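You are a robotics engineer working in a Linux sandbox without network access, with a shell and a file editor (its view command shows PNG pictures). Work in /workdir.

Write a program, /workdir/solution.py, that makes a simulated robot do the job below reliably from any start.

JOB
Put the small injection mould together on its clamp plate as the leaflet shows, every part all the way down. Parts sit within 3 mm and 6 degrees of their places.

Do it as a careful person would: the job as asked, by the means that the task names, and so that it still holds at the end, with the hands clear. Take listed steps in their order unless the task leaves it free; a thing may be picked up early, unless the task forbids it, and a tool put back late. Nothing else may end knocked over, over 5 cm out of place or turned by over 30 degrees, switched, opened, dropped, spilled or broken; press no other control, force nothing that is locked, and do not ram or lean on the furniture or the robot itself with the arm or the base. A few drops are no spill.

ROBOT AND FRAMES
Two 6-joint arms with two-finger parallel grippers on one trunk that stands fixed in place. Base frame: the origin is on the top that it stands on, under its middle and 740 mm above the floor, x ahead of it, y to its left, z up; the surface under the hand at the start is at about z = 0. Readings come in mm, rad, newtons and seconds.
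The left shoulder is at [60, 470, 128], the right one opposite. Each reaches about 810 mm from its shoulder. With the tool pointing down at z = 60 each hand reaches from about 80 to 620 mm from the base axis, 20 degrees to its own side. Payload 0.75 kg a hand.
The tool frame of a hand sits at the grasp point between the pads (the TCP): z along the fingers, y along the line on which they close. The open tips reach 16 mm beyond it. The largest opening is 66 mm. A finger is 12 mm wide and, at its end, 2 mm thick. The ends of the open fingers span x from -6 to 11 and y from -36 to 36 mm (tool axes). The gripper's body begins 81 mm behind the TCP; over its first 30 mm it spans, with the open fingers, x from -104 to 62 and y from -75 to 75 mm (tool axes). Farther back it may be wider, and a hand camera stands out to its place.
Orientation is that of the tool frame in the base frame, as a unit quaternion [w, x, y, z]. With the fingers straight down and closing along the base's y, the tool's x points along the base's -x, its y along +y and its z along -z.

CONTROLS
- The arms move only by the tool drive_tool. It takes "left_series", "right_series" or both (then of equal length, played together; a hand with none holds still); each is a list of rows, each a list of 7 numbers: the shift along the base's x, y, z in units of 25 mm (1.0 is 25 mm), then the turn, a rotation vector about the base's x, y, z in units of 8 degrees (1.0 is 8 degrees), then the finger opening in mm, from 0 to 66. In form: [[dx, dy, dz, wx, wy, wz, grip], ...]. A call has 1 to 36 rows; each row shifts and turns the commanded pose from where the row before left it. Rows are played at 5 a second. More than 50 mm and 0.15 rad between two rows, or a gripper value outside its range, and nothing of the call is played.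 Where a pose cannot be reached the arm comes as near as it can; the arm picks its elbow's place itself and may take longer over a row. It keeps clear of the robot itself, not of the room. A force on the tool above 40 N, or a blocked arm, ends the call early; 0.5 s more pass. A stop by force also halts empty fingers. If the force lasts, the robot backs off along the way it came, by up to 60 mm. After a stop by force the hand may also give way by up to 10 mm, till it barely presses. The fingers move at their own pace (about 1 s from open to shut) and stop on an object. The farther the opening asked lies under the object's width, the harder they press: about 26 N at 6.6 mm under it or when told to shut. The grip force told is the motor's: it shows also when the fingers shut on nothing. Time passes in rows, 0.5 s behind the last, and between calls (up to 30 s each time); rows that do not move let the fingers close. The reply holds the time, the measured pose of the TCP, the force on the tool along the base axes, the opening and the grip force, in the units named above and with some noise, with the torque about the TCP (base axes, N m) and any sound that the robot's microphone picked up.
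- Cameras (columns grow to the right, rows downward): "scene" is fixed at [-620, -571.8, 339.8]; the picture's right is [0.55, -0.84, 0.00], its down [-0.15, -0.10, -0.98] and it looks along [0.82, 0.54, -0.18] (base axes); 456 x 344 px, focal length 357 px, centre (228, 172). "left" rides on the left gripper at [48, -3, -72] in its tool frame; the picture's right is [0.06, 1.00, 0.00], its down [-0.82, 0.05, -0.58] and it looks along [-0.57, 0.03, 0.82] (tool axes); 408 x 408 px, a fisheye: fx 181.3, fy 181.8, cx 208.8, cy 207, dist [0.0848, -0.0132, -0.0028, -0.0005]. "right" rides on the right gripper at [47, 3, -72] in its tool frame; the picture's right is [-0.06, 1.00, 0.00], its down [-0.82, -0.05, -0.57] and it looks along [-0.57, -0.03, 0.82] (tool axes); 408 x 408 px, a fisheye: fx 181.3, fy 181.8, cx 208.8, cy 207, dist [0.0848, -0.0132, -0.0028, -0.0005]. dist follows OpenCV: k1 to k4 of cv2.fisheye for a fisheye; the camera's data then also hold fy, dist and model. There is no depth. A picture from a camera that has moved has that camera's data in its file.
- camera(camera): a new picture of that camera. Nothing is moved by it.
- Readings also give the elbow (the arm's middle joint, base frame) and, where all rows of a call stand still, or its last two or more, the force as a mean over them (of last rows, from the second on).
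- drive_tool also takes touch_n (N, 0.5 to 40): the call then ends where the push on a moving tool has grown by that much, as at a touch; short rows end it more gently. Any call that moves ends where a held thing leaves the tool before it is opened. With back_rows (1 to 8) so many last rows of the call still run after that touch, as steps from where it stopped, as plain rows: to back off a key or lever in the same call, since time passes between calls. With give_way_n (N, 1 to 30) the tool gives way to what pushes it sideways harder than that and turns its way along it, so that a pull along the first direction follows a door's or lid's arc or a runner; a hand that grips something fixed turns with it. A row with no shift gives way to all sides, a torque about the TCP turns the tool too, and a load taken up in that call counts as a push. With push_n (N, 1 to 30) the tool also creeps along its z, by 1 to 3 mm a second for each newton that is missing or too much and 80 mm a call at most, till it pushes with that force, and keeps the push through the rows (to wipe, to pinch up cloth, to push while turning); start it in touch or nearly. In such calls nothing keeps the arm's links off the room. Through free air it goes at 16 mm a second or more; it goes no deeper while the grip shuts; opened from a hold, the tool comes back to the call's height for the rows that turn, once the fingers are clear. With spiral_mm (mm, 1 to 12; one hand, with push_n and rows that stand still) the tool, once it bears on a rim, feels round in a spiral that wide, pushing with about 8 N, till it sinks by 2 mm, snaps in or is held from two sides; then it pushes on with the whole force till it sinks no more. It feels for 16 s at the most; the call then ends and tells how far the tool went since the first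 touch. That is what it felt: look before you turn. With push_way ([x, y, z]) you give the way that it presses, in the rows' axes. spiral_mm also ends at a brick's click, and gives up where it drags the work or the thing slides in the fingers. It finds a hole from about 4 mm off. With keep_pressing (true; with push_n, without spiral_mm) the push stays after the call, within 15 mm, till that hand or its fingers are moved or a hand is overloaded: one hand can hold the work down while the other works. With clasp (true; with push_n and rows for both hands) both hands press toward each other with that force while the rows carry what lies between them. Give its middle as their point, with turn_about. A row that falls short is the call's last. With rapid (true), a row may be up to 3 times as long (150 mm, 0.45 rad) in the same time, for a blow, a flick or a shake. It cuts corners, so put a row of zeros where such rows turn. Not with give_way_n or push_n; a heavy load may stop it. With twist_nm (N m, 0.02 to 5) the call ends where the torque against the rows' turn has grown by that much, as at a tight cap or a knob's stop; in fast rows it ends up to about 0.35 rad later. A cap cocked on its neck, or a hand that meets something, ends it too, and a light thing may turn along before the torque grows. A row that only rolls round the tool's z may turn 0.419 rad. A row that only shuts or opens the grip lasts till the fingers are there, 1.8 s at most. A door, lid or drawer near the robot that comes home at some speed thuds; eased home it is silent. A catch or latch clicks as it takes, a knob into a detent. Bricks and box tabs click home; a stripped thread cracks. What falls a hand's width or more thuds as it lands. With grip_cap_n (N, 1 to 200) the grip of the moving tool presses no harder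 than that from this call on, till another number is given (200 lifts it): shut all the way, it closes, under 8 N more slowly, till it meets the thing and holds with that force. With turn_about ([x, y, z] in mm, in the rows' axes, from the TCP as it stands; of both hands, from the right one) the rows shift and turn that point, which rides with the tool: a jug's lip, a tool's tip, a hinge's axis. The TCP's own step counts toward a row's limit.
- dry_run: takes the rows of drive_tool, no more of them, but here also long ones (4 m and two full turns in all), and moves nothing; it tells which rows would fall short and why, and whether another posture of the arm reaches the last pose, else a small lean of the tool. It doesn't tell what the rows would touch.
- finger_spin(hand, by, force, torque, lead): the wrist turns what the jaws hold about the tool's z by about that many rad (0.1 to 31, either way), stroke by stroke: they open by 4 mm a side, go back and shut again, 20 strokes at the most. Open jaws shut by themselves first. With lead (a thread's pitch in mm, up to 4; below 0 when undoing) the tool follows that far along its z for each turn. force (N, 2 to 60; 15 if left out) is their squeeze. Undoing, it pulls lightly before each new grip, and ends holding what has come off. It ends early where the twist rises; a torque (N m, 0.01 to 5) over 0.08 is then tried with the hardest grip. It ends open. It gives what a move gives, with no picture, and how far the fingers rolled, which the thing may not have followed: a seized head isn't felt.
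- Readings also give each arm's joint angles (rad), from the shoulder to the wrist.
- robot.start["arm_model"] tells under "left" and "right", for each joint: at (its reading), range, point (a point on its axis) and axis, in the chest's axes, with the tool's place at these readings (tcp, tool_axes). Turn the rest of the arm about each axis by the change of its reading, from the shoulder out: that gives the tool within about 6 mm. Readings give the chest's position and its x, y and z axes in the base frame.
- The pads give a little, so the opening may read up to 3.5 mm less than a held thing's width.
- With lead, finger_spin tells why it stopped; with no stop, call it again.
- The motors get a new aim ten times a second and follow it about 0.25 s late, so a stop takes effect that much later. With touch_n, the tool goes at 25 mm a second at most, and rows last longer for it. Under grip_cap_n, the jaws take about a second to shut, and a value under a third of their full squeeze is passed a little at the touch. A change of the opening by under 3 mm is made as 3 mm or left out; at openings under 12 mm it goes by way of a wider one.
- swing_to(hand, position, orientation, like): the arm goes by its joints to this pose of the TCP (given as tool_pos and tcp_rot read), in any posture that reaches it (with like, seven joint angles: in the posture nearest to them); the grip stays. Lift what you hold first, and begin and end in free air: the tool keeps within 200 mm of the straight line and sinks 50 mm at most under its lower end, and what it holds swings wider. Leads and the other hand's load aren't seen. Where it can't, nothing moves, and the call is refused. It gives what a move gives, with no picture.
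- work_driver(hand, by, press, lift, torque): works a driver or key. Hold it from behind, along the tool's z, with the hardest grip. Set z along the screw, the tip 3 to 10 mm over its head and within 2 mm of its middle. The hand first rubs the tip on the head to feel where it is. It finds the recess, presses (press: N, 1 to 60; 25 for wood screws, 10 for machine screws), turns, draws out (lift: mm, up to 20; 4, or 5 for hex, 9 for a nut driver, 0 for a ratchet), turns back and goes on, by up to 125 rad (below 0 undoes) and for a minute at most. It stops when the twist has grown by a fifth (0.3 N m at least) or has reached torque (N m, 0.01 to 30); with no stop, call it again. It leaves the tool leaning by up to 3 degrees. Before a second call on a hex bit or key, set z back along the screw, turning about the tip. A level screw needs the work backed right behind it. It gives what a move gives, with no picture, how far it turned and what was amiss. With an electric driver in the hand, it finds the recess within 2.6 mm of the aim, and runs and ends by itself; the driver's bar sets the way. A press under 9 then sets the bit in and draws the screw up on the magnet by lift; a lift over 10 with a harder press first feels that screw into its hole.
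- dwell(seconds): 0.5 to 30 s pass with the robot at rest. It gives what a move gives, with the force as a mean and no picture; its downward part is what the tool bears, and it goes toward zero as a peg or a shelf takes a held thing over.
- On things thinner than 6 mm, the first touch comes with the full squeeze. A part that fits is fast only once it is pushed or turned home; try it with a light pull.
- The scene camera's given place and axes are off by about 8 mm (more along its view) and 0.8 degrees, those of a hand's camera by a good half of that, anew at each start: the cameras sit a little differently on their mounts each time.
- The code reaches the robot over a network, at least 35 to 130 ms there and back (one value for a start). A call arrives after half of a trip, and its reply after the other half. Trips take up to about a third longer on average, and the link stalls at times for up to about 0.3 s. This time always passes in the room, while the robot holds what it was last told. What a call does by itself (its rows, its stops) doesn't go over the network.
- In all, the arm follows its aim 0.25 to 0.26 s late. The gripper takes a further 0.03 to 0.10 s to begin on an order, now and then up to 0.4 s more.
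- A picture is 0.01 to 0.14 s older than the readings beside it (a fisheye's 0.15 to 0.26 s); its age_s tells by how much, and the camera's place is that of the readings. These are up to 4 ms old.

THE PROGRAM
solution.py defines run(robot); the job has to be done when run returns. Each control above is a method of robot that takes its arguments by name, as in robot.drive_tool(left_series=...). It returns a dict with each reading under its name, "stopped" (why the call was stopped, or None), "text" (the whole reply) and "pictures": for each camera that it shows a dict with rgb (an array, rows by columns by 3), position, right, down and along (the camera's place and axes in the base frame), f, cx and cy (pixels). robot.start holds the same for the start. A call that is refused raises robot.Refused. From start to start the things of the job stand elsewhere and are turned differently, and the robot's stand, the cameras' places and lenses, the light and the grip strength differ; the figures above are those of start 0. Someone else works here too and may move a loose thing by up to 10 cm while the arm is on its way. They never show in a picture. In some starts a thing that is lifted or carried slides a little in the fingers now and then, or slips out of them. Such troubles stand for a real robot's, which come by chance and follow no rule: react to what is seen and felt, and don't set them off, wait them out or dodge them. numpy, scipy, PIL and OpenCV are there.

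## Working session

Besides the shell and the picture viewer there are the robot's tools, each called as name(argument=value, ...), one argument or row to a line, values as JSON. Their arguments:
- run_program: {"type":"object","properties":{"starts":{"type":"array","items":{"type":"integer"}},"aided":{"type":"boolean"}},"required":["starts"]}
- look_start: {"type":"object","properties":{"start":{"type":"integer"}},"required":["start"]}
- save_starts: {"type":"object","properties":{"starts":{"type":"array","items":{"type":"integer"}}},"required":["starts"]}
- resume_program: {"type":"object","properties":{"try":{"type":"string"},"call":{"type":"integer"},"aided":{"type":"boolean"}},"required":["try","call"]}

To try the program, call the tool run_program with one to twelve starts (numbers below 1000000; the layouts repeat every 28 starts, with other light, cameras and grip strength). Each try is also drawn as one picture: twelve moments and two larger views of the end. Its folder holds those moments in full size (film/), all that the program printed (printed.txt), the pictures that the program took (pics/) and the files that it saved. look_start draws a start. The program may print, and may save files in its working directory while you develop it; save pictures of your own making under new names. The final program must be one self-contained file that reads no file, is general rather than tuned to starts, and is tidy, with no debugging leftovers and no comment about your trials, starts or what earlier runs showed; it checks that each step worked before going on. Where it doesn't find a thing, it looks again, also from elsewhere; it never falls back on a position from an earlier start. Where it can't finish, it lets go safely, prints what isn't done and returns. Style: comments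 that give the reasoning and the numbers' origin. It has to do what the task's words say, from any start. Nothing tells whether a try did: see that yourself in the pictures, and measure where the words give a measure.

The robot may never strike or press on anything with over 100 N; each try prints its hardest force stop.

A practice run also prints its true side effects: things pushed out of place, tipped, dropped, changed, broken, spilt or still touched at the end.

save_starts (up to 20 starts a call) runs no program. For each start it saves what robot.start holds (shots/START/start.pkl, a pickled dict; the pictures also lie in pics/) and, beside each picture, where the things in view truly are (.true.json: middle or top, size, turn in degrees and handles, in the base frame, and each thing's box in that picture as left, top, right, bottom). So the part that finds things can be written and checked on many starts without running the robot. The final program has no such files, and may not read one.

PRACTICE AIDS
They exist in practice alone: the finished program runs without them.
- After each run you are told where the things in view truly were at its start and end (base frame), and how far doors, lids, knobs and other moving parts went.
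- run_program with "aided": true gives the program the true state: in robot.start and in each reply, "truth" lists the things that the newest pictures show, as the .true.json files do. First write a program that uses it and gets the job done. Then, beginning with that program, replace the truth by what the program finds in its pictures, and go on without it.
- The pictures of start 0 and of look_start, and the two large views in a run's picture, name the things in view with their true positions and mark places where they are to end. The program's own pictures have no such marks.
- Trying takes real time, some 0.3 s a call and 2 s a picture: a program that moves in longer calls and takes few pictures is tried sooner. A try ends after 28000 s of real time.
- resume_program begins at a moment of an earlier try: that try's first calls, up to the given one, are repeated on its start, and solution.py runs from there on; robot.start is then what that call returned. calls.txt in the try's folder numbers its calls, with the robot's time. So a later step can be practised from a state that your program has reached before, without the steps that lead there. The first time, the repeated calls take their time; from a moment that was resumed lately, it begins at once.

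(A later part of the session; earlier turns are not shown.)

```bash
cd /workdir && cat src/p5_arm.py src/p6_plan.py
```

```text
# ---------------------------------------------------------------------------------------------
# Moving an arm
# ---------------------------------------------------------------------------------------------

class Failed(Exception):
    """A step did not work out."""


# The joints' ranges from the arm model, less a margin; the elbow stays 0.3 rad off straight.
LOWEST = np.array([-2.9, -1.72, 0.5, -2.8, 0.35, -2.9])
HIGHEST = np.array([2.9, 1.15, 3.0, 2.8, 2.13, 2.9])
SHOULDER, ELBOW = 1, 2
OPEN = 66.0


class Arm(Hand):
    """Moves by joints, since friction acts joint by joint: each trails its aim by a lag that
    depends on the way it turns, and stands still while the aim lies between the two lags."""

    def __init__(self, robot, world, name):
        self.robot, self.name = robot, name
        self.read(robot.start)
        super().__init__(world, name, self.q, camera_pose(robot.start["pictures"][name]))
        self.aim, self.synced, self.grip = self.q.copy(), False, OPEN
        # Reading less aim, turning up and turning down, as measured; relearned as the arm moves.
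        self.lag = np.array([[-2, 2, -2, -3, -4, -3], [2, 40, 15, 3, 4, 3]]) / 1000

    def read(self, reply):
        side = -SIDE[self.name]
        q = np.delete(reply[self.name + "_joint angles"], 2) * (side, 1, 1, side, 1, side)
        # The angles are rounded to 1 mrad, the tool's place to 0.1 mm: both together are finer.
        tool, twists = forward(self.name, q)
        rows = (adjoint(shift(*-tool[:3, 3])) @ twists)[:3]
        miss = reply[self.name + "_tool_pos"] - tool[:3, 3]
        self.q = q + rows.T @ np.linalg.solve(rows @ rows.T + 170 ** 2 * np.eye(3), miss)
        self.gap, self.force = reply[self.name + "_finger_gap"], np.array(reply[self.name + "_force"])

    def reaches(self, tool, margin=0.0):
        """The readings for this pose of the tool, or None if the joints can't get there."""
        q = self.joints_for(tool)
        return q if q is not None and np.all((q > LOWEST + margin) & (q < HIGHEST - margin)) else None

    def play(self, aims, **options):
        """One row for each aim and one at rest. Returns whether all were played in full."""
        steps = [self.aim]
        for aim in aims:
            # A jump across the lags can make a row too long.
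            a, b = forward(self.name, steps[-1])[0], forward(self.name, aim)[0]
            n = max(norm(b[:3, 3] - a[:3, 3]) / 46, norm(rotvec(a[:3, :3].T @ b[:3, :3])) / 0.14)
            steps.extend(np.linspace(steps[-1], aim, int(n) + 2)[1:])
        tools = [forward(self.name, q)[0] for q in steps + steps[-1:]]
        rows = [[*(b[:3, 3] - a[:3, 3]) / 25, *rotvec(b[:3, :3] @ a[:3, :3].T) / (8 * DEG), self.grip]
                for a, b in zip(tools, tools[1:])]
        for series in np.array_split(rows, (len(rows) + 35) // 36):
            reply = self.robot.drive_tool(**{self.name + "_series": series.tolist()}, **options)
            self.read(reply)
            if reply["stopped"] or "out of reach" in reply["text"] or "short" in reply["text"]:
                self.aim, self.synced = self.q.copy(), False  # the robot now aims about where it is
                return False
        self.aim = steps[-1].copy()
        return True

    def sync(self):
        """Rows count from the robot's own aim, which is not told; a swing sets it outright."""
        aim = self.q - self.lag.mean(0)
        tool = forward(self.name, aim)[0]
        try:
            self.read(self.robot.swing_to(
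                hand=self.name, position=tool[:3, 3].tolist(),
                orientation=np.roll(Rotation.from_matrix(tool[:3, :3]).as_quat(), 1).tolist()))
        except self.robot.Refused:
            return
        self.aim, self.synced = aim, True

    def move(self, path, pace=30.0, **options):
        """Follow joint waypoints at so many mm a row, easing in and out, with the lags added."""
        path = np.vstack([self.q, path])
        tools = [forward(self.name, q)[0] for q in path]
        # A turn of 0.1 rad counts as 30 mm, which keeps both within a row's limits.
        lengths = [max(norm(b[:3, 3] - a[:3, 3]), 300 * np.abs(q - p).max(),
                       300 * norm(rotvec(a[:3, :3].T @ b[:3, :3]))) + 1e-6
                   for a, b, p, q in zip(tools, tools[1:], path, path[1:])]
        ends = np.r_[0, np.cumsum(lengths)]
        n = int(ends[-1] / pace) + 3
        speed = np.minimum(1, np.minimum(np.arange(n) + 0.5, n - 0.5 - np.arange(n)) / 2.5)
        along = np.r_[0, np.cumsum(speed)] / speed.sum() * ends[-1]
        points = np.array([np.interp(along, ends, column) for column in path.T]).T
        aims, lag, way = [], self.resting_lag(), np.zeros(6)
        for point, ahead in zip(points[1:], [*points[4:], *points[-1:].repeat(3, axis=0)]):
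            # A joint takes up its slack only for a way that is worth it.
            step = ahead - (points[len(aims)])
            way = np.where(np.abs(step) > 0.003, np.sign(step), way)
            lag = np.select([way > 0, way < 0], self.lag, lag)
            aims.append(point - lag)
        if not self.play(aims, **options):
            return False
        if not options:
            # A load shifts both lags alike; the rest is friction, on the side that was tried.
            way *= np.abs(points[-1] - points[0]) > 0.008
            surprise = np.select([way > 0, way < 0], self.q - self.aim - self.lag, 0)
            self.lag += surprise * (0.25 + 0.25 * np.array([way > 0, way < 0]))
        return True

    def resting_lag(self):
        """For a joint that is to stand: well inside its two lags, where nothing shakes it loose."""
        inset = np.clip((self.lag[1] - self.lag[0]) / 2, 0, 0.007)
        lag = self.q - self.aim
        return np.where(np.isin(range(6), (SHOULDER, ELBOW)),
                        np.clip(lag, self.lag[0] + inset, self.lag[1] - inset), lag)

    def nudge(self, change):
        """Turn waist and wrist by small angles. A joint that sticks breaks loose by a jump of
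        several mrad, but shaken with a fading swing it lands within 1 or 2 mrad."""
        shaken = change != 0
        aim = self.q + change - np.where(shaken, self.lag.mean(0), self.resting_lag())
        swing = np.array([8, 0, 0, 15, 22, 15]) / 1000 * shaken
        if self.play([aim + swing * k for k in (1.2, -1.1, 0.9, -0.75, 0.6, -0.45, 0.3, -0.15, 0)]):
            self.lag += 0.6 * shaken * (self.q - self.aim - self.lag.mean(0))

    def line(self, tool, start=None):
        """Waypoints on the straight line to a pose, as far as it lies within reach."""
        start = self.pose() if start is None else start
        twist = to_twist(inverse(start) @ tool)
        path = []
        for part in np.linspace(0, 1, int(norm(twist[:3]) / 10) + 2)[1:]:
            q = self.reaches(start @ from_twist(twist * part), -0.04)
            if q is not None:
                path.append(q)
        if not path:
            raise Failed("a pose is out of reach")
        return path

        self.grip = float(np.clip(opening, 0, OPEN))
        self.play([self.aim])

    def look(self):
        """Take a picture. Returns the bodies that it confirms."""
        return self.world.see(self, self.robot.camera(camera=self.name)["pictures"][self.name], self.gap)

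    def correction(self, carried, goal, lever, still=(ELBOW,)):
        """How to bring a frame that rides on the tool to a goal while some joints stay still:
        the change of the joints, how high the frame is over the goal, and the miss sideways
        that is left if the shoulder alone turns."""
        tool, twists = forward(self.name, self.q + self.offset())
        now = tool @ carried
        # A tilt of 3 degrees is given for 1 mm; a turn counts by the lever of the outermost hole.
        weights = np.array([1, 1, 1, 20, 20, lever])
        rows = weights[:, None] * (adjoint(inverse(now)) @ twists)
        rows[:, still] = 0
        miss = weights * to_twist(inverse(now) @ goal)
        left = miss - rows[:, SHOULDER] * miss[2] / rows[2, SHOULDER]
        change = np.linalg.solve(rows.T @ rows + np.eye(6), rows.T @ miss)
        return change, -miss[2], norm(left[[0, 1, 5]])

    def sink(self, carried, depth, **options):
        """Lower a frame that rides on the tool by turning the shoulder alone."""
        tool, twists = forward(self.name, self.q + self.offset())
        rate = (adjoint(shift(*-(tool @ carried)[:3, 3])) @ twists)[2, SHOULDER]
        return self.move([self.q - np.eye(6)[SHOULDER] * depth / rate], 4, **options)

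    def line_up(self, carried, goal, lever, tolerance):
        """Stop about 6 mm over a goal, where a turn of the shoulder alone leads to it. Shoulder
        and elbow land up to 4 mm off, so the last is done by waist and wrist. Returns the miss."""
        tool = goal @ inverse(carried)
        q = self.reaches(tool, -0.04)
        if q is None:
            raise Failed("a pose is out of reach")
        radius = norm((goal[:3, 3] - shoulder_of(self.name))[:2])
        q[SHOULDER] -= 7 / radius
        for _ in range(3):
            change, height, miss = self.correction(carried, goal, lever)
            lean = norm(rotvec(self.pose(self.q + change)[:3, :3].T @ tool[:3, :3]))
            if 2.5 < height < 12 and miss < 8 and lean < 1.0 * DEG:
                break
            self.move(self.line(self.pose(q)), 10)
        for attempt in range(6):
            # The waist's long lever makes it coarse: it is left alone once it is near.
            near = attempt and abs(self.correction(carried, goal, lever)[0][0]) * radius < 1.5
            change, _, miss = self.correction(carried, goal, lever, (0, ELBOW) if near else (ELBOW,))
            change[SHOULDER] = 0
            if miss < tolerance and np.abs(change).max() < 0.014:
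                break
            self.nudge(change * (np.abs(change) * (radius, 0, 0, 200, 200, max(lever, 20)) > tolerance / 3))
        return self.correction(carried, goal, lever)[2]


# ---------------------------------------------------------------------------------------------
# Planning: how to hold a part, and how to get from here to there
# ---------------------------------------------------------------------------------------------

PAD = np.array([3.5, 0, 12.0])  # the middle of the pads' last 8 mm, in tool axes
TRAVEL = 135.0  # the height of the lowest point under way: the finished mould is 118 mm tall


def grid(*axes):
    return np.array(list(itertools.product(*axes)), float)


def gripper_points(gap):
    """Points on the gripper in tool axes, and the room that each should have: the fingers are
    placed by sight to about 2 mm, while the body's place and size are known less well."""
    d = np.r_[0:40:3, 40:98:6][:, None]
    finger = np.vstack([np.hstack([x, y, 16 - d]) for x in (-1 - 0.37 * d, 4 - 0.08 * d, 9 + 0.2 * d)
                        for y in (0.1 * d, 3 + 0.44 * d)])
    body = grid(np.linspace(-104, 62, 18), np.linspace(-75, 75, 16), (-81, -111, -150))
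    body = body[(body[:, 2] == -81) | (np.abs(body[:, 1]) == 75) | (np.abs(body[:, 0] + 21) > 82)]
    # The camera, taken as a box 28 mm wide and 20 deep behind its lens.
    camera = grid(*[np.linspace(-14, 14, 5)] * 2, (0, -20)) @ turn(-35 * DEG * Y).T + (48, 0, -72)
    points = np.vstack([on_finger(finger, gap, 1), on_finger(finger, gap, -1), body, camera])
    return points, np.r_[np.tile(2.5 + d[:, 0] / 30, 12), [10] * len(body), [5] * len(camera)]


def distance_to_post(points):
    """The post of the scene camera's mast: a foot, and a pole that leans back."""
    foot, top = np.array([0, 0, 60.0]), np.array([-110, 0, 560.0])
    along = np.clip((points - foot) @ (top - foot) / norm(top - foot) ** 2, 0, 1)
    pole = norm(points - foot - along[:, None] * (top - foot), axis=1) - 22
    return np.minimum(pole, np.maximum(norm(points[:, :2], axis=1) - 47, points[:, 2] - 62))


def lack_of_room(world, tool, points, room, ignored=()):
    """By how many mm the gripper's points, at worst, have less room than they should."""
    points = apply(tool, points)
    lack = (room - distance_to_post(points)).max()
    for body in world.bodies:
        if body.known() and body not in ignored and not isinstance(body.parent, Hand):
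            local = apply(inverse(body.pose()), points)
            near = (local[:, 2] < body.shape.height + 15) & (norm(local[:, :2], axis=1) < body.shape.radius + 15)
            if near.any():
                lack = max(lack, (room[near] - body.shape.distance(local[near])).max())
    return max(0.0, lack)


def route(arm, goal, load=None):
    """Joint waypoints to a goal: straight there if that is clear, else by way of open space."""
    points, room = gripper_points(arm.gap)
    if load:
        length, width, _ = load.shape.outline
        underside = apply(load.local, grid(np.linspace(-0.5, 0.5, 13) * length, np.linspace(-0.5, 0.5, 5) * width, [0]))
        points, room = np.vstack([points, underside]), np.r_[room, [10] * len(underside)]
    side, ways = SIDE[arm.name], [[]]
    for x, y, z in (200, 250, 200), (200, 150, 230), (230, 300, 260), (120, 260, 220):
        via = arm.reaches(pose(hand_down(-side * 70 * DEG), (x, side * y, z)))
        if via is not None:
            ways += [[via], [np.r_[via[:5], arm.q[5]], np.r_[via[:5], goal[5]]]]
    best = np.inf, None
    for way in ways:
        corners = [arm.q, *way, goal]
        path = np.vstack([np.linspace(a, b, int(np.abs(b - a).max() / 0.06) + 2)[1:]
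                          for a, b in zip(corners, corners[1:])])
        lack = 0
        for q in path[1:-1]:
            tool = arm.pose(q)
            lack += lack_of_room(arm.world, tool, points, room + 4) + max(0, 112 - apply(tool, points)[:, 2].min())
        if lack == 0:
            return path
        best = min(best, (lack + 0.3 * len(path), path), key=lambda b: b[0])
    return best[1]


def holding(shape, yaw, pitch):
    """The tool's pose in the frame of a part that it holds."""
    height = GRIPS[shape][1] + 4 + 3 * abs(pitch)
    # Held in its very middle, the ejector plate would bring the camera down on a pillar.
    return pose(hand_down(yaw, pitch), Z * height) @ shift(*-PAD) @ shift(-6 if shape is EJECTOR else 0)


def stand_cost(arm, place, shape, grip, opening, rise, ignored):
    """What speaks against holding a part at a place with this grip, and raising it from there."""
    tool = place @ grip
    low, high = arm.reaches(tool, 0.02), arm.reaches(shift(z=rise) @ tool, 0.02)
    if low is None or high is None or norm(low - high, np.inf) > 1.2:
        return np.inf
    points, room = gripper_points(opening)
    lack = max(lack_of_room(arm.world, tool, points, room, ignored),
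               (room - distance_to_post(apply(shift(z=rise) @ tool, points))).max(),
               (room - apply(tool, points)[:, 2])[room > 4].max())
    wrist = tool[:3, 3] - HAND * tool[:3, 2] - shoulder_of(arm.name)
    awkward = (0.15 * low[5] ** 2 + 0.5 * low[3] ** 2 + 3 * ramp(high[ELBOW], 0.85, 0.5)
               + 3 * ramp(norm(wrist[:2]), 180, 60) + 3 * ramp(norm((tool[:3, 3] - shoulder_of(arm.name))[:2]), 160, 80))
    return awkward + lack + 0.5 * lack ** 2


def best_plan(arm, body, seat):
    """The cheapest way for an arm to take a part to its seat: its cost, the tool's pose in the
    part's frame at picking, and in the seat's frame at placing. Both have the same pitch."""
    shape, here = body.shape, body.pose()
    yaws = np.arange(24) * 15 * DEG if shape.round else (0, np.pi)
    width = GRIPS[shape][0]
    best = np.inf, None, None
    for pitch in np.array([0, 8, -8, 16, -16, 24, -24, 32, 40]) * DEG:
        base = (pitch / (14 * DEG)) ** 2
        if base > best[0]:
            break
        grips = [holding(shape, yaw, pitch) for yaw in yaws]
        picks = [stand_cost(arm, here, shape, g, min(OPEN, width + 16), TRAVEL - here[2, 3], [body]) for g in grips]
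        places = [stand_cost(arm, seat, shape, g, min(OPEN, width + 9), OVER - seat[2, 3], [body]) for g in grips]
        for (i, pick), (k, place) in itertools.product(enumerate(picks), enumerate(places)):
            turned = abs(wrap(yaw_of(seat) + yaws[k] - yaw_of(here) - yaws[i]))
            cost = base + pick + place + turned * (0.2 if shape.round else 1.5)
            if cost < best[0]:
                best = cost, grips[i], grips[k]
    return best
```

```bash
cd /workdir && cat src/p7_job.py devtail.py; cat t6.py t7.py; cat dv.py ov.py
```

```text
# ---------------------------------------------------------------------------------------------
# The job
# ---------------------------------------------------------------------------------------------

# Where a hand's camera goes to look for things: x, y toward the arm's own side, z.
VIEWS = [(150, 80, 330), (130, 280, 330), (170, 170, 260), (90, 220, 260), (230, 280, 280)]


class Job:
    def __init__(self, robot):
        self.world = World()
        self.arms = [Arm(robot, self.world, name) for name in SIDE]
        self.busy = list(self.arms)  # the arms that are not parked

    def go(self, arm, tool, load=None):
        """Bring the tool to a pose above the work."""
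        if not arm.synced:
            arm.sync()
        goal = arm.reaches(tool, -0.04)
        if goal is None:
            raise Failed("a pose is out of reach")
        if not arm.move(route(arm, goal, load), 25 if load else 40):
            raise Failed("the arm was stopped on its way")

    def park(self, arm):
        side = SIDE[arm.name]
        self.go(arm, pose(hand_down(-side * 30 * DEG), (250, side * 480, 290)))
        self.busy.remove(arm)

    def take_turn(self, arm):
        """Only one arm is out at a time."""
        for other in list(self.busy):
            if other is not arm:
                self.park(other)
        self.busy = [arm]

    def view(self, arm, x, y, z):
        """Look from a place of the camera, with the fingers toward the other arm."""
        self.take_turn(arm)
        if arm.grip < OPEN:
            arm.set_grip(OPEN)
        self.go(arm, pose(hand_down(-SIDE[arm.name] * 90 * DEG), (x, y, z)) @ shift(*-arm.nominal_mount[:3, 3]))
        return arm.look()

    def survey(self):
        for arm in self.arms[::-1]:
            self.park(arm)
        for arm in self.arms:
            for x, y, z in VIEWS[:2]:
                self.view(arm, x, SIDE[arm.name] * y, z)

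    def loose(self, shape):
        return [b for b in self.world.bodies if b.shape is shape and b.parent is not self.world.clamp
                and b.known() and not b.lost]

    def find(self, shape):
        """The free bodies of a shape, after looking from place to place until there is one."""
        views = [(arm, x, SIDE[arm.name] * y, z) for arm in self.arms for x, y, z in VIEWS]
        while not self.loose(shape):
            if not views:
                raise Failed(f"no {shape.name} is to be seen")
            self.view(*views.pop(0))
        return self.loose(shape)

    def plan(self, shape, seat):
        """Choose the arm, the part and the grip."""
        self.find(CLAMP)
        options = [(*best_plan(arm, body, self.world.clamp.pose() @ seat), arm, body)
                   for body in self.find(shape) for arm in self.arms]
        cost, *plan = min(options, key=lambda option: option[0] + (option[3] not in self.busy))
        if cost > 200:
            raise Failed(f"there is no way to carry the {shape.name}")
        return plan

    def pick(self, arm, body, grip):
        """Take a part and lift it. Returns False if it was not where it was planned to be."""
        width, world = GRIPS[body.shape][0], self.world
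        self.take_turn(arm)
        if arm.grip < OPEN:
            arm.set_grip(OPEN)
        planned = body.pose()
        for rise in TRAVEL - planned[2, 3], 45:
            tool = shift(z=rise) @ body.pose() @ grip
            if rise == 45:
                arm.grip = min(OPEN, width + 16)
                arm.move(arm.line(tool), 20)
            else:
                self.go(arm, tool)
            if body not in arm.look() or norm(body.pose()[:2, 3] - planned[:2, 3]) > 12:
                self.rise(arm)
                return False
        carried = inverse(grip)
        lever = 1 if body.shape.round else 30
        note("pick miss", arm.line_up(carried, shift(z=body.shape.outline[2] - GRIPS[body.shape][1]) @ body.pose(), lever, 1.5))
        arm.move(arm.line(shift(z=5) @ body.pose() @ grip), 8)
        for _ in range(3):
            height = arm.correction(carried, body.pose(), lever)[1]
            if height < 1.5 or not arm.sink(carried, height, touch_n=10):
                break
        note("pick off", to_twist(inverse(body.pose()) @ arm.pose() @ carried) * (1, 1, 1, 57, 57, 57))
        arm.set_grip(0)
        if abs(arm.gap + 1.5 - width) > 3.5:
            arm.set_grip(width + 16)
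            self.rise(arm)
            raise Failed(f"the fingers missed the {body.shape.name}")
        # Closing has centred the part between the pads.
        local = inverse(arm.pose()) @ body.pose()
        local[1, 3] = 0
        body.put(local, arm, spread(1.5, 1.5, 0.025, 0.02))
        arm.forget(0.3)
        self.rise(arm, body)
        self.measure(arm, body)
        return True

    def rise(self, arm, load=None):
        """Straight up until the fingertips, or what they hold, are over all that stands about."""
        lowest = load.pose()[2, 3] if load else apply(arm.pose(), 16 * Z)[2]
        if lowest < OVER - 5:
            if not arm.move(arm.line(shift(z=TRAVEL - lowest) @ arm.pose()), 14):
                raise Failed("the arm was stopped on its way up")

    def measure(self, arm, body):
        """Look, and make sure of how the held part sits."""
        body.loosen(spread(0.3, 0.3, 0.006, 0.004))
        seen = arm.look()
        if body not in seen:
            raise Failed(f"the {body.shape.name} doesn't show in the hand")
        return seen

    def place(self, arm, body, grip, seat, meets):
        """Carry a held part over its seat, thread it on and lower it."""
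        clamp, shape = self.world.clamp, body.shape
        # The part keeps its turn in the hand; a round one is taken to have the planned turn.
        facing = yaw_of(grip @ body.local)
        seat = seat @ flat(0, 0, facing if shape.round else np.pi * round(facing / np.pi))

        def at(height):
            return clamp.pose() @ shift(z=height - seat[2, 3]) @ seat

        def tool(height):
            return at(height) @ inverse(body.local)

        # A held plate hides the mould, so that is measured from beside it. From there the
        # waist alone swings the part over, which leaves the other joints' errors as they are.
        over = arm.reaches(tool(OVER), -0.04)
        if over is None:
            raise Failed("the seat is out of reach")
        aside = over.copy()
        aside[0] += SIDE[arm.name] * (90 if clamp.pose()[0, 3] < 200 else -90) / norm((at(0)[:3, 3] - shoulder_of(arm.name))[:2])
        self.go(arm, arm.pose(aside), body)
        if clamp not in self.measure(arm, body):
            raise Failed("the clamp plate doesn't show")
        arm.move([np.r_[arm.reaches(tool(OVER), -0.04)[0], arm.q[1:]]], 20)
        lever = {EJECTOR: 17, SPACER: 10}.get(shape, 1 if shape.round else 62)
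        if meets < 100:
            arm.line_up(body.local, at(OVER - 8), lever, 3.0)
            self.measure(arm, body)
        arm.line_up(body.local, at(meets), lever, 1.5)
        self.measure(arm, body)
        miss = arm.line_up(body.local, at(meets), lever, 0.5)

        def height():
            return (inverse(clamp.pose()) @ body.pose())[2, 3]

        note("miss", miss, "height", height() - meets)
        done = arm.sink(body.local, height() - meets + 6, touch_n=10)
        note("engaged", done, height() - meets, arm.force)
        if done:
            done = arm.move(arm.line(tool(seat[2, 3] - 8)), 4, touch_n=10)
            note("lowered", done, height() - seat[2, 3], arm.force)
        arm.set_grip(GRIPS[shape][0] + 12)
        note("released", height() - seat[2, 3], arm.force)
        body.put(seat, clamp, spread(0.4, 1.0, 0.01, 0.01))
        arm.forget(0.3)
        self.rise(arm)
        arm.grip = OPEN
        arm.move([arm.q + np.eye(6)[0] * (aside[0] - over[0]) * 0.7])
        seen = arm.look()
        note("verify", body in seen, to_twist(inverse(seat) @ body.local) * (1, 1, 1, 57, 57, 57))

    def fit_part(self, shape, x, z, meets):
        seat = shift(x, 0, z)
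        for _ in range(4):
            take, put, arm, body = self.plan(shape, seat)
            if self.pick(arm, body, take):
                return self.place(arm, body, put, seat, meets)
        raise Failed(f"the {shape.name} could not be picked")


def run(robot):
    job = Job(robot)
    try:
        job.survey()
        for step in STEPS:
            job.fit_part(*step)
    except Failed as failure:
        print("Not done:", failure)
    for arm in list(job.busy):
        job.rise(arm)
        job.park(arm)


# ---- development harness ----
import pickle, traceback, time
np.set_printoptions(precision=2, suppress=True, linewidth=200)
LOG = []
def note(*a):
    t = ' '.join(f'{x:.2f}' if isinstance(x, float) else str(x) for x in a)
    LOG.append(('note', t))
class Spy:
    def __init__(s, r): s.r = r; s.start = r.start; s.Refused = r.Refused; s.n = 0; LOG.append(('start', dict(r.start)))
    def __getattr__(s, k):
        def f(**kw):
            r = getattr(s.r, k)(**kw); s.n += 1
            LOG.append(('call', k, kw, dict(r), s.n))
            odd = [x for x in r['text'].split('\n') if not x.startswith(('time_s', 'left_', 'right_', 'chest', 'left joints allow', 'right joints allow', 'stops so far'))]
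            if k != 'camera' and (odd or r['stopped']): note('ODD', s.n, r['stopped'], odd)
            return r
        return f
def _wrap(cls, name, fn):
    old = getattr(cls, name)
    def new(self, *a, **k):
        out = old(self, *a, **k); fn(self, out, *a, **k); return out
    setattr(cls, name, new)
FITS = {}
_wrap(World, 'fit_widely', lambda w, f, hand, pic, body, *a, **k: FITS.__setitem__(body, f))
def _look(arm, seen):
    w = arm.world; cam = arm.camera.pose()
    n = [e for e in LOG if e[0] == 'call'][-1][4]
    LOG.append(('state', n, arm.name, cam, arm.camera.local.copy(), arm.gap, [(b.shape.name, b.pose() if b.known() else None, b.lost, b in seen) for b in w.bodies], arm.errors.copy()))
    note('  look', n, arm.name[0], ' '.join(f"{b.shape.name[:2]+b.shape.name.split()[-1][:2]}{'' if b in seen else '?'}:{f.support:.2f}/{f.surprise:.1f}" for b, f in FITS.items() if f.seen >= 16 and f.share > .25 and b.shape is not None and b.shape.name != 'fingers'))
    FITS.clear()
    for b in w.bodies:
        if b.parent is arm: note('    held', b.local[:3, 3], rotvec(b.local[:3, :3] @ b.held0[:3, :3].T) / DEG, 'gap', arm.gap)
_wrap(Arm, 'look', _look)
_wrap(Body, 'put', lambda b, o, local, *a: setattr(b, 'held0', local))
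_wrap(Arm, 'move', lambda arm, o, path, *a, **k: LOG.append(('move', arm.name, np.array(path)[-1], arm.q.copy(), arm.aim.copy(), arm.lag.copy(), a)))
_wrap(Job, 'plan', lambda j, p, shape, seat: note('PLAN', shape.name, seat[0, 3], p[2].name, 'pitch', float(np.arccos(-p[0][2, 2]) / DEG), 'at', p[3].pose()[:2, 3], 'clamp', j.world.clamp.pose()[:2, 3]))
_run = run
def run(robot):
    try: _run(Spy(robot))
    except Exception: note(traceback.format_exc()); print(traceback.format_exc()[-600:])
    finally:
        pickle.dump(LOG, open('log.pkl', 'wb'))
        open('notes.txt', 'w').write('\n'.join(e[1] for e in LOG if e[0] == 'note') + '\n')
from dv import *
class FR: pass
def pics():
    for run in sorted(glob.glob('runs/013*')):
        LG=pickle.load(open(run+'/log.pkl','rb'));st=LG[0][1];S={e[1]:e for e in LG if e[0]=='state'}
        for h in SIDE:
            yield run[5:],h,st,[(st['pictures'][h],66)]+[(e[3]['pictures'][h],S[e[4]][5]) for e in LG if e[0]=='call' and e[1]=='camera' and e[2]['camera']==h and S[e[4]][5]>65][:4]
    for run in sorted(glob.glob('runs/009*/log.pkl')):
        LG=pickle.load(open(run,'rb'));st=pickle.load(open('shots/0/start.pkl','rb'))
        for h in SIDE:
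            yield run[5:16],h,st,[(e['r']['pictures'][h],66) for e in LG if e['kind']=='pic' and e['h']==h]
if __name__=='__main__':
  for name,h,st,P in pics():
    r=FR();r.start=st;out=[]
    for d,gap in P:
        w=World();a=Arm(r,w,h);a.fingers.shape=Fingers(gap);pic=Picture(d)
        f=w.fit_widely(a,pic,a.fingers,int(sys.argv[1]));w.update(a,a.fingers,f)
        t=to_twist(inverse(a.nominal_mount)@a.camera.local)
        out.append(f'{f.support:.2f}/{f.surprise:.1f}({t[0]:4.1f} {t[1]:4.1f} {t[2]:4.1f})')
    print(name,h[0],*out)
from t6 import *
want=[a.split(':') for a in sys.argv[1:]];ims=[]
for name,h,st,P in pics():
    for n,hh,i in want:
        if name.endswith(n) and h[0]==hh:
            d,gap=P[int(i)];r=FR();r.start=st
            w=World();a=Arm(r,w,h);a.fingers.shape=Fingers(gap);pic=Picture(d)
            f=w.fit_widely(a,pic,a.fingers,30)
            im=cv2.resize((255*(pic.rgb[:,:,::-1]/255)**.55).astype(np.uint8),None,fx=2.4,fy=2.4,interpolation=cv2.INTER_CUBIC)
            for u in f.in_view(pic,a.fingers.shape,[])[1]: cv2.circle(im,tuple(((u+.5)*2.4*16-8).round().astype(int)),14,(0,255,0),-1,cv2.LINE_AA,4)
            ims.append(im[330:900,40:940])
import os;os.remove('v/a.png');mont(ims,2)
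import pickle,sys,time,glob,numpy as np,cv2
src=''.join(open(f).read() for f in sorted(glob.glob('/workdir/src/p[0-9]*.py')))
exec(compile(src,'sol','exec'),globals())
np.set_printoptions(precision=2,suppress=True,linewidth=170)
def unsign(h,q):
    q=np.array(q,float)[[0,1,3,4,5,6]]
    return q*([-1,1,1,-1,1,-1] if h=='left' else 1)
def overlay(w,hand,pic,sc=2,box=None,bodies=None,mask=True):
    im=pic.rgb[:,:,::-1].copy()
    if mask: im[~pic.free]=im[~pic.free]*.8+(0,0,30)
    im=cv2.resize(im.astype(np.uint8),None,fx=sc,fy=sc,interpolation=cv2.INTER_CUBIC)
    cam=hand.camera.pose()
    for b in bodies or w.bodies:
        if not b.known(): continue
        f=Fit.__new__(Fit);f.pose=inverse(cam)@b.pose()
        oth=[(o.shape,inverse(o.pose())@cam,.4) for o in w.bodies if o is not b and o.known() and not o.lost]
        for u in f.in_view(pic,b.shape,oth)[1]: cv2.circle(im,tuple(((u+.5)*sc*16-8).round().astype(int)),11,(0,0,255) if b.lost else (0,255,0),-1,cv2.LINE_AA,4)
    if box: im=im[int(box[1]*sc):int(box[3]*sc),int(box[0]*sc):int(box[2]*sc)]
    return im
def mont(ims,nc,out='/workdir/v/a.png'):
    ims=list(ims)
    while len(ims)%nc: ims.append(ims[0]*0)
    cv2.imwrite(out,np.vstack([np.hstack(ims[i:i+nc]) for i in range(0,len(ims),nc)]))
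def errs(w,truth):
    out=[]
    for b in w.bodies:
        if not b.known(): out.append(b.shape.name[:6]+' ??');continue
        T=b.pose();c=[t for t in truth if t['name'].endswith(b.shape.name)]
        if not c: continue
        t=min(c,key=lambda t:norm(np.array(t['centre'][:2])-T[:2,3]));d=T[:2,3]-t['centre'][:2]
        out.append(f"{b.shape.name[:6]}{'!' if b.lost else ''} {d[0]:.0f},{d[1]:.0f}"+('' if b.shape.round else f",{wrap(yaw_of(T)/DEG-t['yaw'],180 if b.shape is not BLOCK else 360):.0f}"))
    return '; '.join(out)
"""ov.py run n1 n2 ... [-s scale] [-b l,t,r,b] [-n (no overlay)] : overlays of the logged state on the logged pictures"""
from dv import *
import os
a=sys.argv[1:];sc=2;box=(64,20,344,260);nc=3;plain='-n' in a
if plain: a.remove('-n')
for o in ('-s','-b','-c'):
    if o in a:
        i=a.index(o);v=a[i+1];del a[i:i+2]
        if o=='-s': sc=float(v)
        elif o=='-c': nc=int(v)
        else: box=tuple(map(int,v.split(',')))
SH={s.name:s for s in (CLAMP,EJECTOR,SPRING,SPACER,CORE,INSERT,CAVITY,BUSH,RING,BLOCK)}
ims=[]
for x in a:
    if '_' in x:
        LG=pickle.load(open(f'runs/{x}/log.pkl','rb'));C={e[4]:e for e in LG if e[0]=='call'};S={e[1]:e for e in LG if e[0]=='state'};continue
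    n=int(x);_,_,h,cam,mount,gap,bodies,_=S[n]
    pic=Picture(C[n][3]['pictures'][h]);pic.mask_fingers(mount,gap)
    im=(255*(pic.rgb[:,:,::-1]/255)**.75)
    if not plain: im[~pic.free]=im[~pic.free]*.85+(0,0,25)
    im=cv2.resize(im.astype(np.uint8),None,fx=sc,fy=sc,interpolation=cv2.INTER_CUBIC)
    for i,(name,T,lost,seen) in enumerate(bodies):
        if T is None or plain: continue
        f=Fit.__new__(Fit);f.pose=inverse(cam)@T
        oth=[(SH[o[0]],inverse(o[1])@cam,.4) for k,o in enumerate(bodies) if k!=i and o[1] is not None and not o[2]]
        for u in f.in_view(pic,SH[name],oth)[1]: cv2.circle(im,tuple(((u+.5)*sc*16-8).round().astype(int)),11,(0,0,255) if lost else (0,255,0) if seen else (0,255,255),-1,cv2.LINE_AA,4)
    im=im[int(box[1]*sc):int(box[3]*sc),int(box[0]*sc):int(box[2]*sc)].copy()
    cv2.putText(im,x,(5,18),0,.6,(255,255,255),2);ims.append(im)
if os.path.exists('v/a.png'): os.remove('v/a.png')
mont(ims,min(nc,len(ims)))
```

View /workdir/start0/pics/000_scene.png

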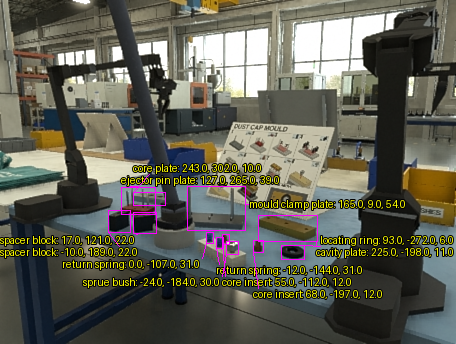

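```bash
cd /workdir && ls runs | tail -20 && ls shots && time python3 t6.py 30 && python3 t7.py start3:l:0 start3:l:2 start2:l:0 start2:r:1
```

```text
009_start29
009_start30
009_start31
009_start32
009_start33
009_start34
009_start35
009_start36
009_start37
009_start38
009_start39
010_start2
011_start2
011_start3
012_start2
012_start3
013_start12
013_start2
013_start3
013_start6
0
1
10
11
12
13
14
15
16
17
18
19
2
20
21
22
23
24
25
26
27
28
29
3
30
31
4
5
6
7
8
9
013_start12 l 0.70/2.0(-3.5 -0.3  3.6) 0.85/2.0(-3.7 -0.6  4.2) 0.63/2.0(-3.4 -0.2  3.4)
013_start12 r 0.88/2.1(-1.5  5.1 -1.4) 0.82/2.2(-1.6  5.1 -1.5) 0.82/2.2(-1.5  5.1 -1.6) 0.81/2.1(-1.6  5.1 -1.7) 0.81/1.9(-1.5  4.9 -1.6)
013_start2 l 0.92/1.9(-0.8  3.8 -2.5) 0.89/1.9(-0.8  3.8 -2.6) 0.88/1.9(-0.8  3.8 -2.5) 0.87/2.0(-0.8  3.9 -3.0) 0.89/1.8(-0.8  3.7 -2.7)
013_start2 r 0.70/1.8(-3.3  3.4  2.8) 0.55/1.8(-3.6  2.7  3.4) 0.61/1.8(-3.2  3.5  2.4) 0.60/1.8(-3.2  3.3  2.6) 0.72/1.7(-3.3  3.4  2.7)
013_start3 l 0.38/2.0( 3.2 -3.1 -3.1) 0.31/2.8( 0.5  6.1  4.7) 0.27/2.4( 2.5 -3.8 -2.6) 0.25/3.1( 1.6 -3.3 -5.0) 0.20/2.7( 4.6  4.4 -3.6)
013_start3 r 0.71/2.0( 2.7 -2.1 -5.0) 0.53/1.6( 2.6 -0.6 -6.8) 0.70/1.7( 2.6 -0.5 -7.1)
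013_start6 l 0.70/2.3(-0.2  2.5 -10.1) 0.66/2.3(-0.2  2.4 -10.1) 0.70/2.4(-0.2  2.5 -10.4) 0.64/2.3(-0.2  2.4 -10.1) 0.66/2.4(-0.2  2.4 -10.3)
013_start6 r 0.66/1.6( 1.4  1.1 -6.6) 0.69/1.4( 2.4 -0.3 -3.3) 0.85/1.3( 1.6 -0.4 -4.8) 0.60/1.7( 1.4  1.1 -6.8) 0.58/1.6( 1.4  1.0 -6.6)
009_start28 l 0.62/1.8( 3.6 -2.6  2.2) 0.59/1.8( 3.6 -2.5  2.0) 0.46/2.0( 3.4 -1.6  0.7) 0.57/1.8( 3.6 -2.6  2.2)
009_start28 r 0.66/1.6( 0.1  3.3 -5.9) 0.62/1.6( 0.2  3.1 -5.9) 0.86/1.4( 0.1  2.5 -4.8) 0.74/1.5( 0.2  3.1 -5.7)
009_start29 l 0.63/1.7( 2.6 -2.1 -5.5) 0.76/1.6( 2.9 -2.5 -5.3) 0.56/1.9( 2.6 -1.5 -6.5) 0.53/1.8( 2.5 -1.7 -6.2)
009_start29 r 0.61/2.4(-0.0 -1.7  8.4) 0.58/1.1( 2.1 -0.7  0.7) 0.59/1.1( 2.0 -0.9  1.0) 0.65/1.1( 2.1 -0.6  0.6)
009_start30 l 0.83/1.4( 1.9  3.3  1.7) 0.88/1.4( 1.9  3.2  1.7) 0.87/1.3( 1.9  3.1  1.6) 0.87/1.4( 1.8  3.3  1.7)
009_start30 r 0.72/1.6(-3.7 -1.6 -2.2) 0.69/2.0(-3.3 -1.6 -2.5) 0.71/1.7(-3.6 -1.7 -2.3) 0.66/1.7(-3.5 -1.5 -2.5)
009_start31 l 0.84/2.1( 1.2 -3.9  1.7) 0.89/2.2( 1.2 -3.8  1.9) 0.78/2.2( 1.1 -4.5  2.9) 0.87/2.1( 1.1 -3.9  1.8)
009_start31 r 0.82/1.6(-0.0  1.9  3.4) 0.81/1.6(-0.2  1.9  3.3) 0.89/1.5(-0.1  1.6  3.9) 0.82/1.5( 0.0  1.7  3.6)
009_start32 l
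009_start32 r
009_start33 l 0.57/2.0( 4.9 -1.5 -4.3) 0.55/1.9( 4.7 -1.4 -4.5) 0.54/2.8( 4.4 -0.3 -6.0) 0.45/4.2( 1.5  1.5 -15.3)
009_start33 r 0.77/2.3(-1.3  3.4  0.7) 0.69/2.4(-1.4  3.3  0.6) 0.74/2.5(-1.4  3.4  0.7) 0.62/2.1(-0.6  2.2  3.1)
009_start34 l
009_start34 r
009_start35 l
009_start35 r
009_start36 l 0.67/1.7( 3.5  2.4  1.8) 0.82/1.5( 3.4  2.2  2.4) 0.64/1.8( 3.3  2.6  1.7) 0.72/1.5( 3.4  2.2  2.1)
009_start36 r 0.71/1.4( 0.2  2.8 -2.4) 0.62/0.9( 0.2  2.2 -1.7) 0.79/1.5( 0.2  0.7  0.4) 0.66/1.0( 0.3  2.0 -1.5)
009_start37 l 0.69/1.3( 2.0 -1.5  2.9) 0.72/1.4( 2.0 -1.6  3.0) 0.68/1.3( 2.0 -1.4  2.8) 0.72/1.3( 2.0 -1.5  2.8)
009_start37 r 0.74/1.9(-2.7  1.9 -5.1) 0.80/1.8(-2.9  0.6 -3.5) 0.75/1.6(-2.9  0.6 -3.1) 0.63/2.0(-2.7  1.6 -4.7)
009_start38 l
009_start38 r
009_start39 l 0.86/1.8(-2.8  2.3 -0.2) 0.77/1.8(-2.7  2.0  0.0) 0.84/1.8(-2.8  2.0 -0.2) 0.86/1.9(-2.9  2.3 -0.2)
009_start39 r 0.82/1.8( 0.5  4.5  2.4) 0.75/1.7( 0.3  4.4  2.5) 0.87/1.7( 0.4  4.5  2.5) 0.86/1.8( 0.6  4.5  2.6)
real	0m21.470s
user	0m21.233s
sys	0m0.159s
```

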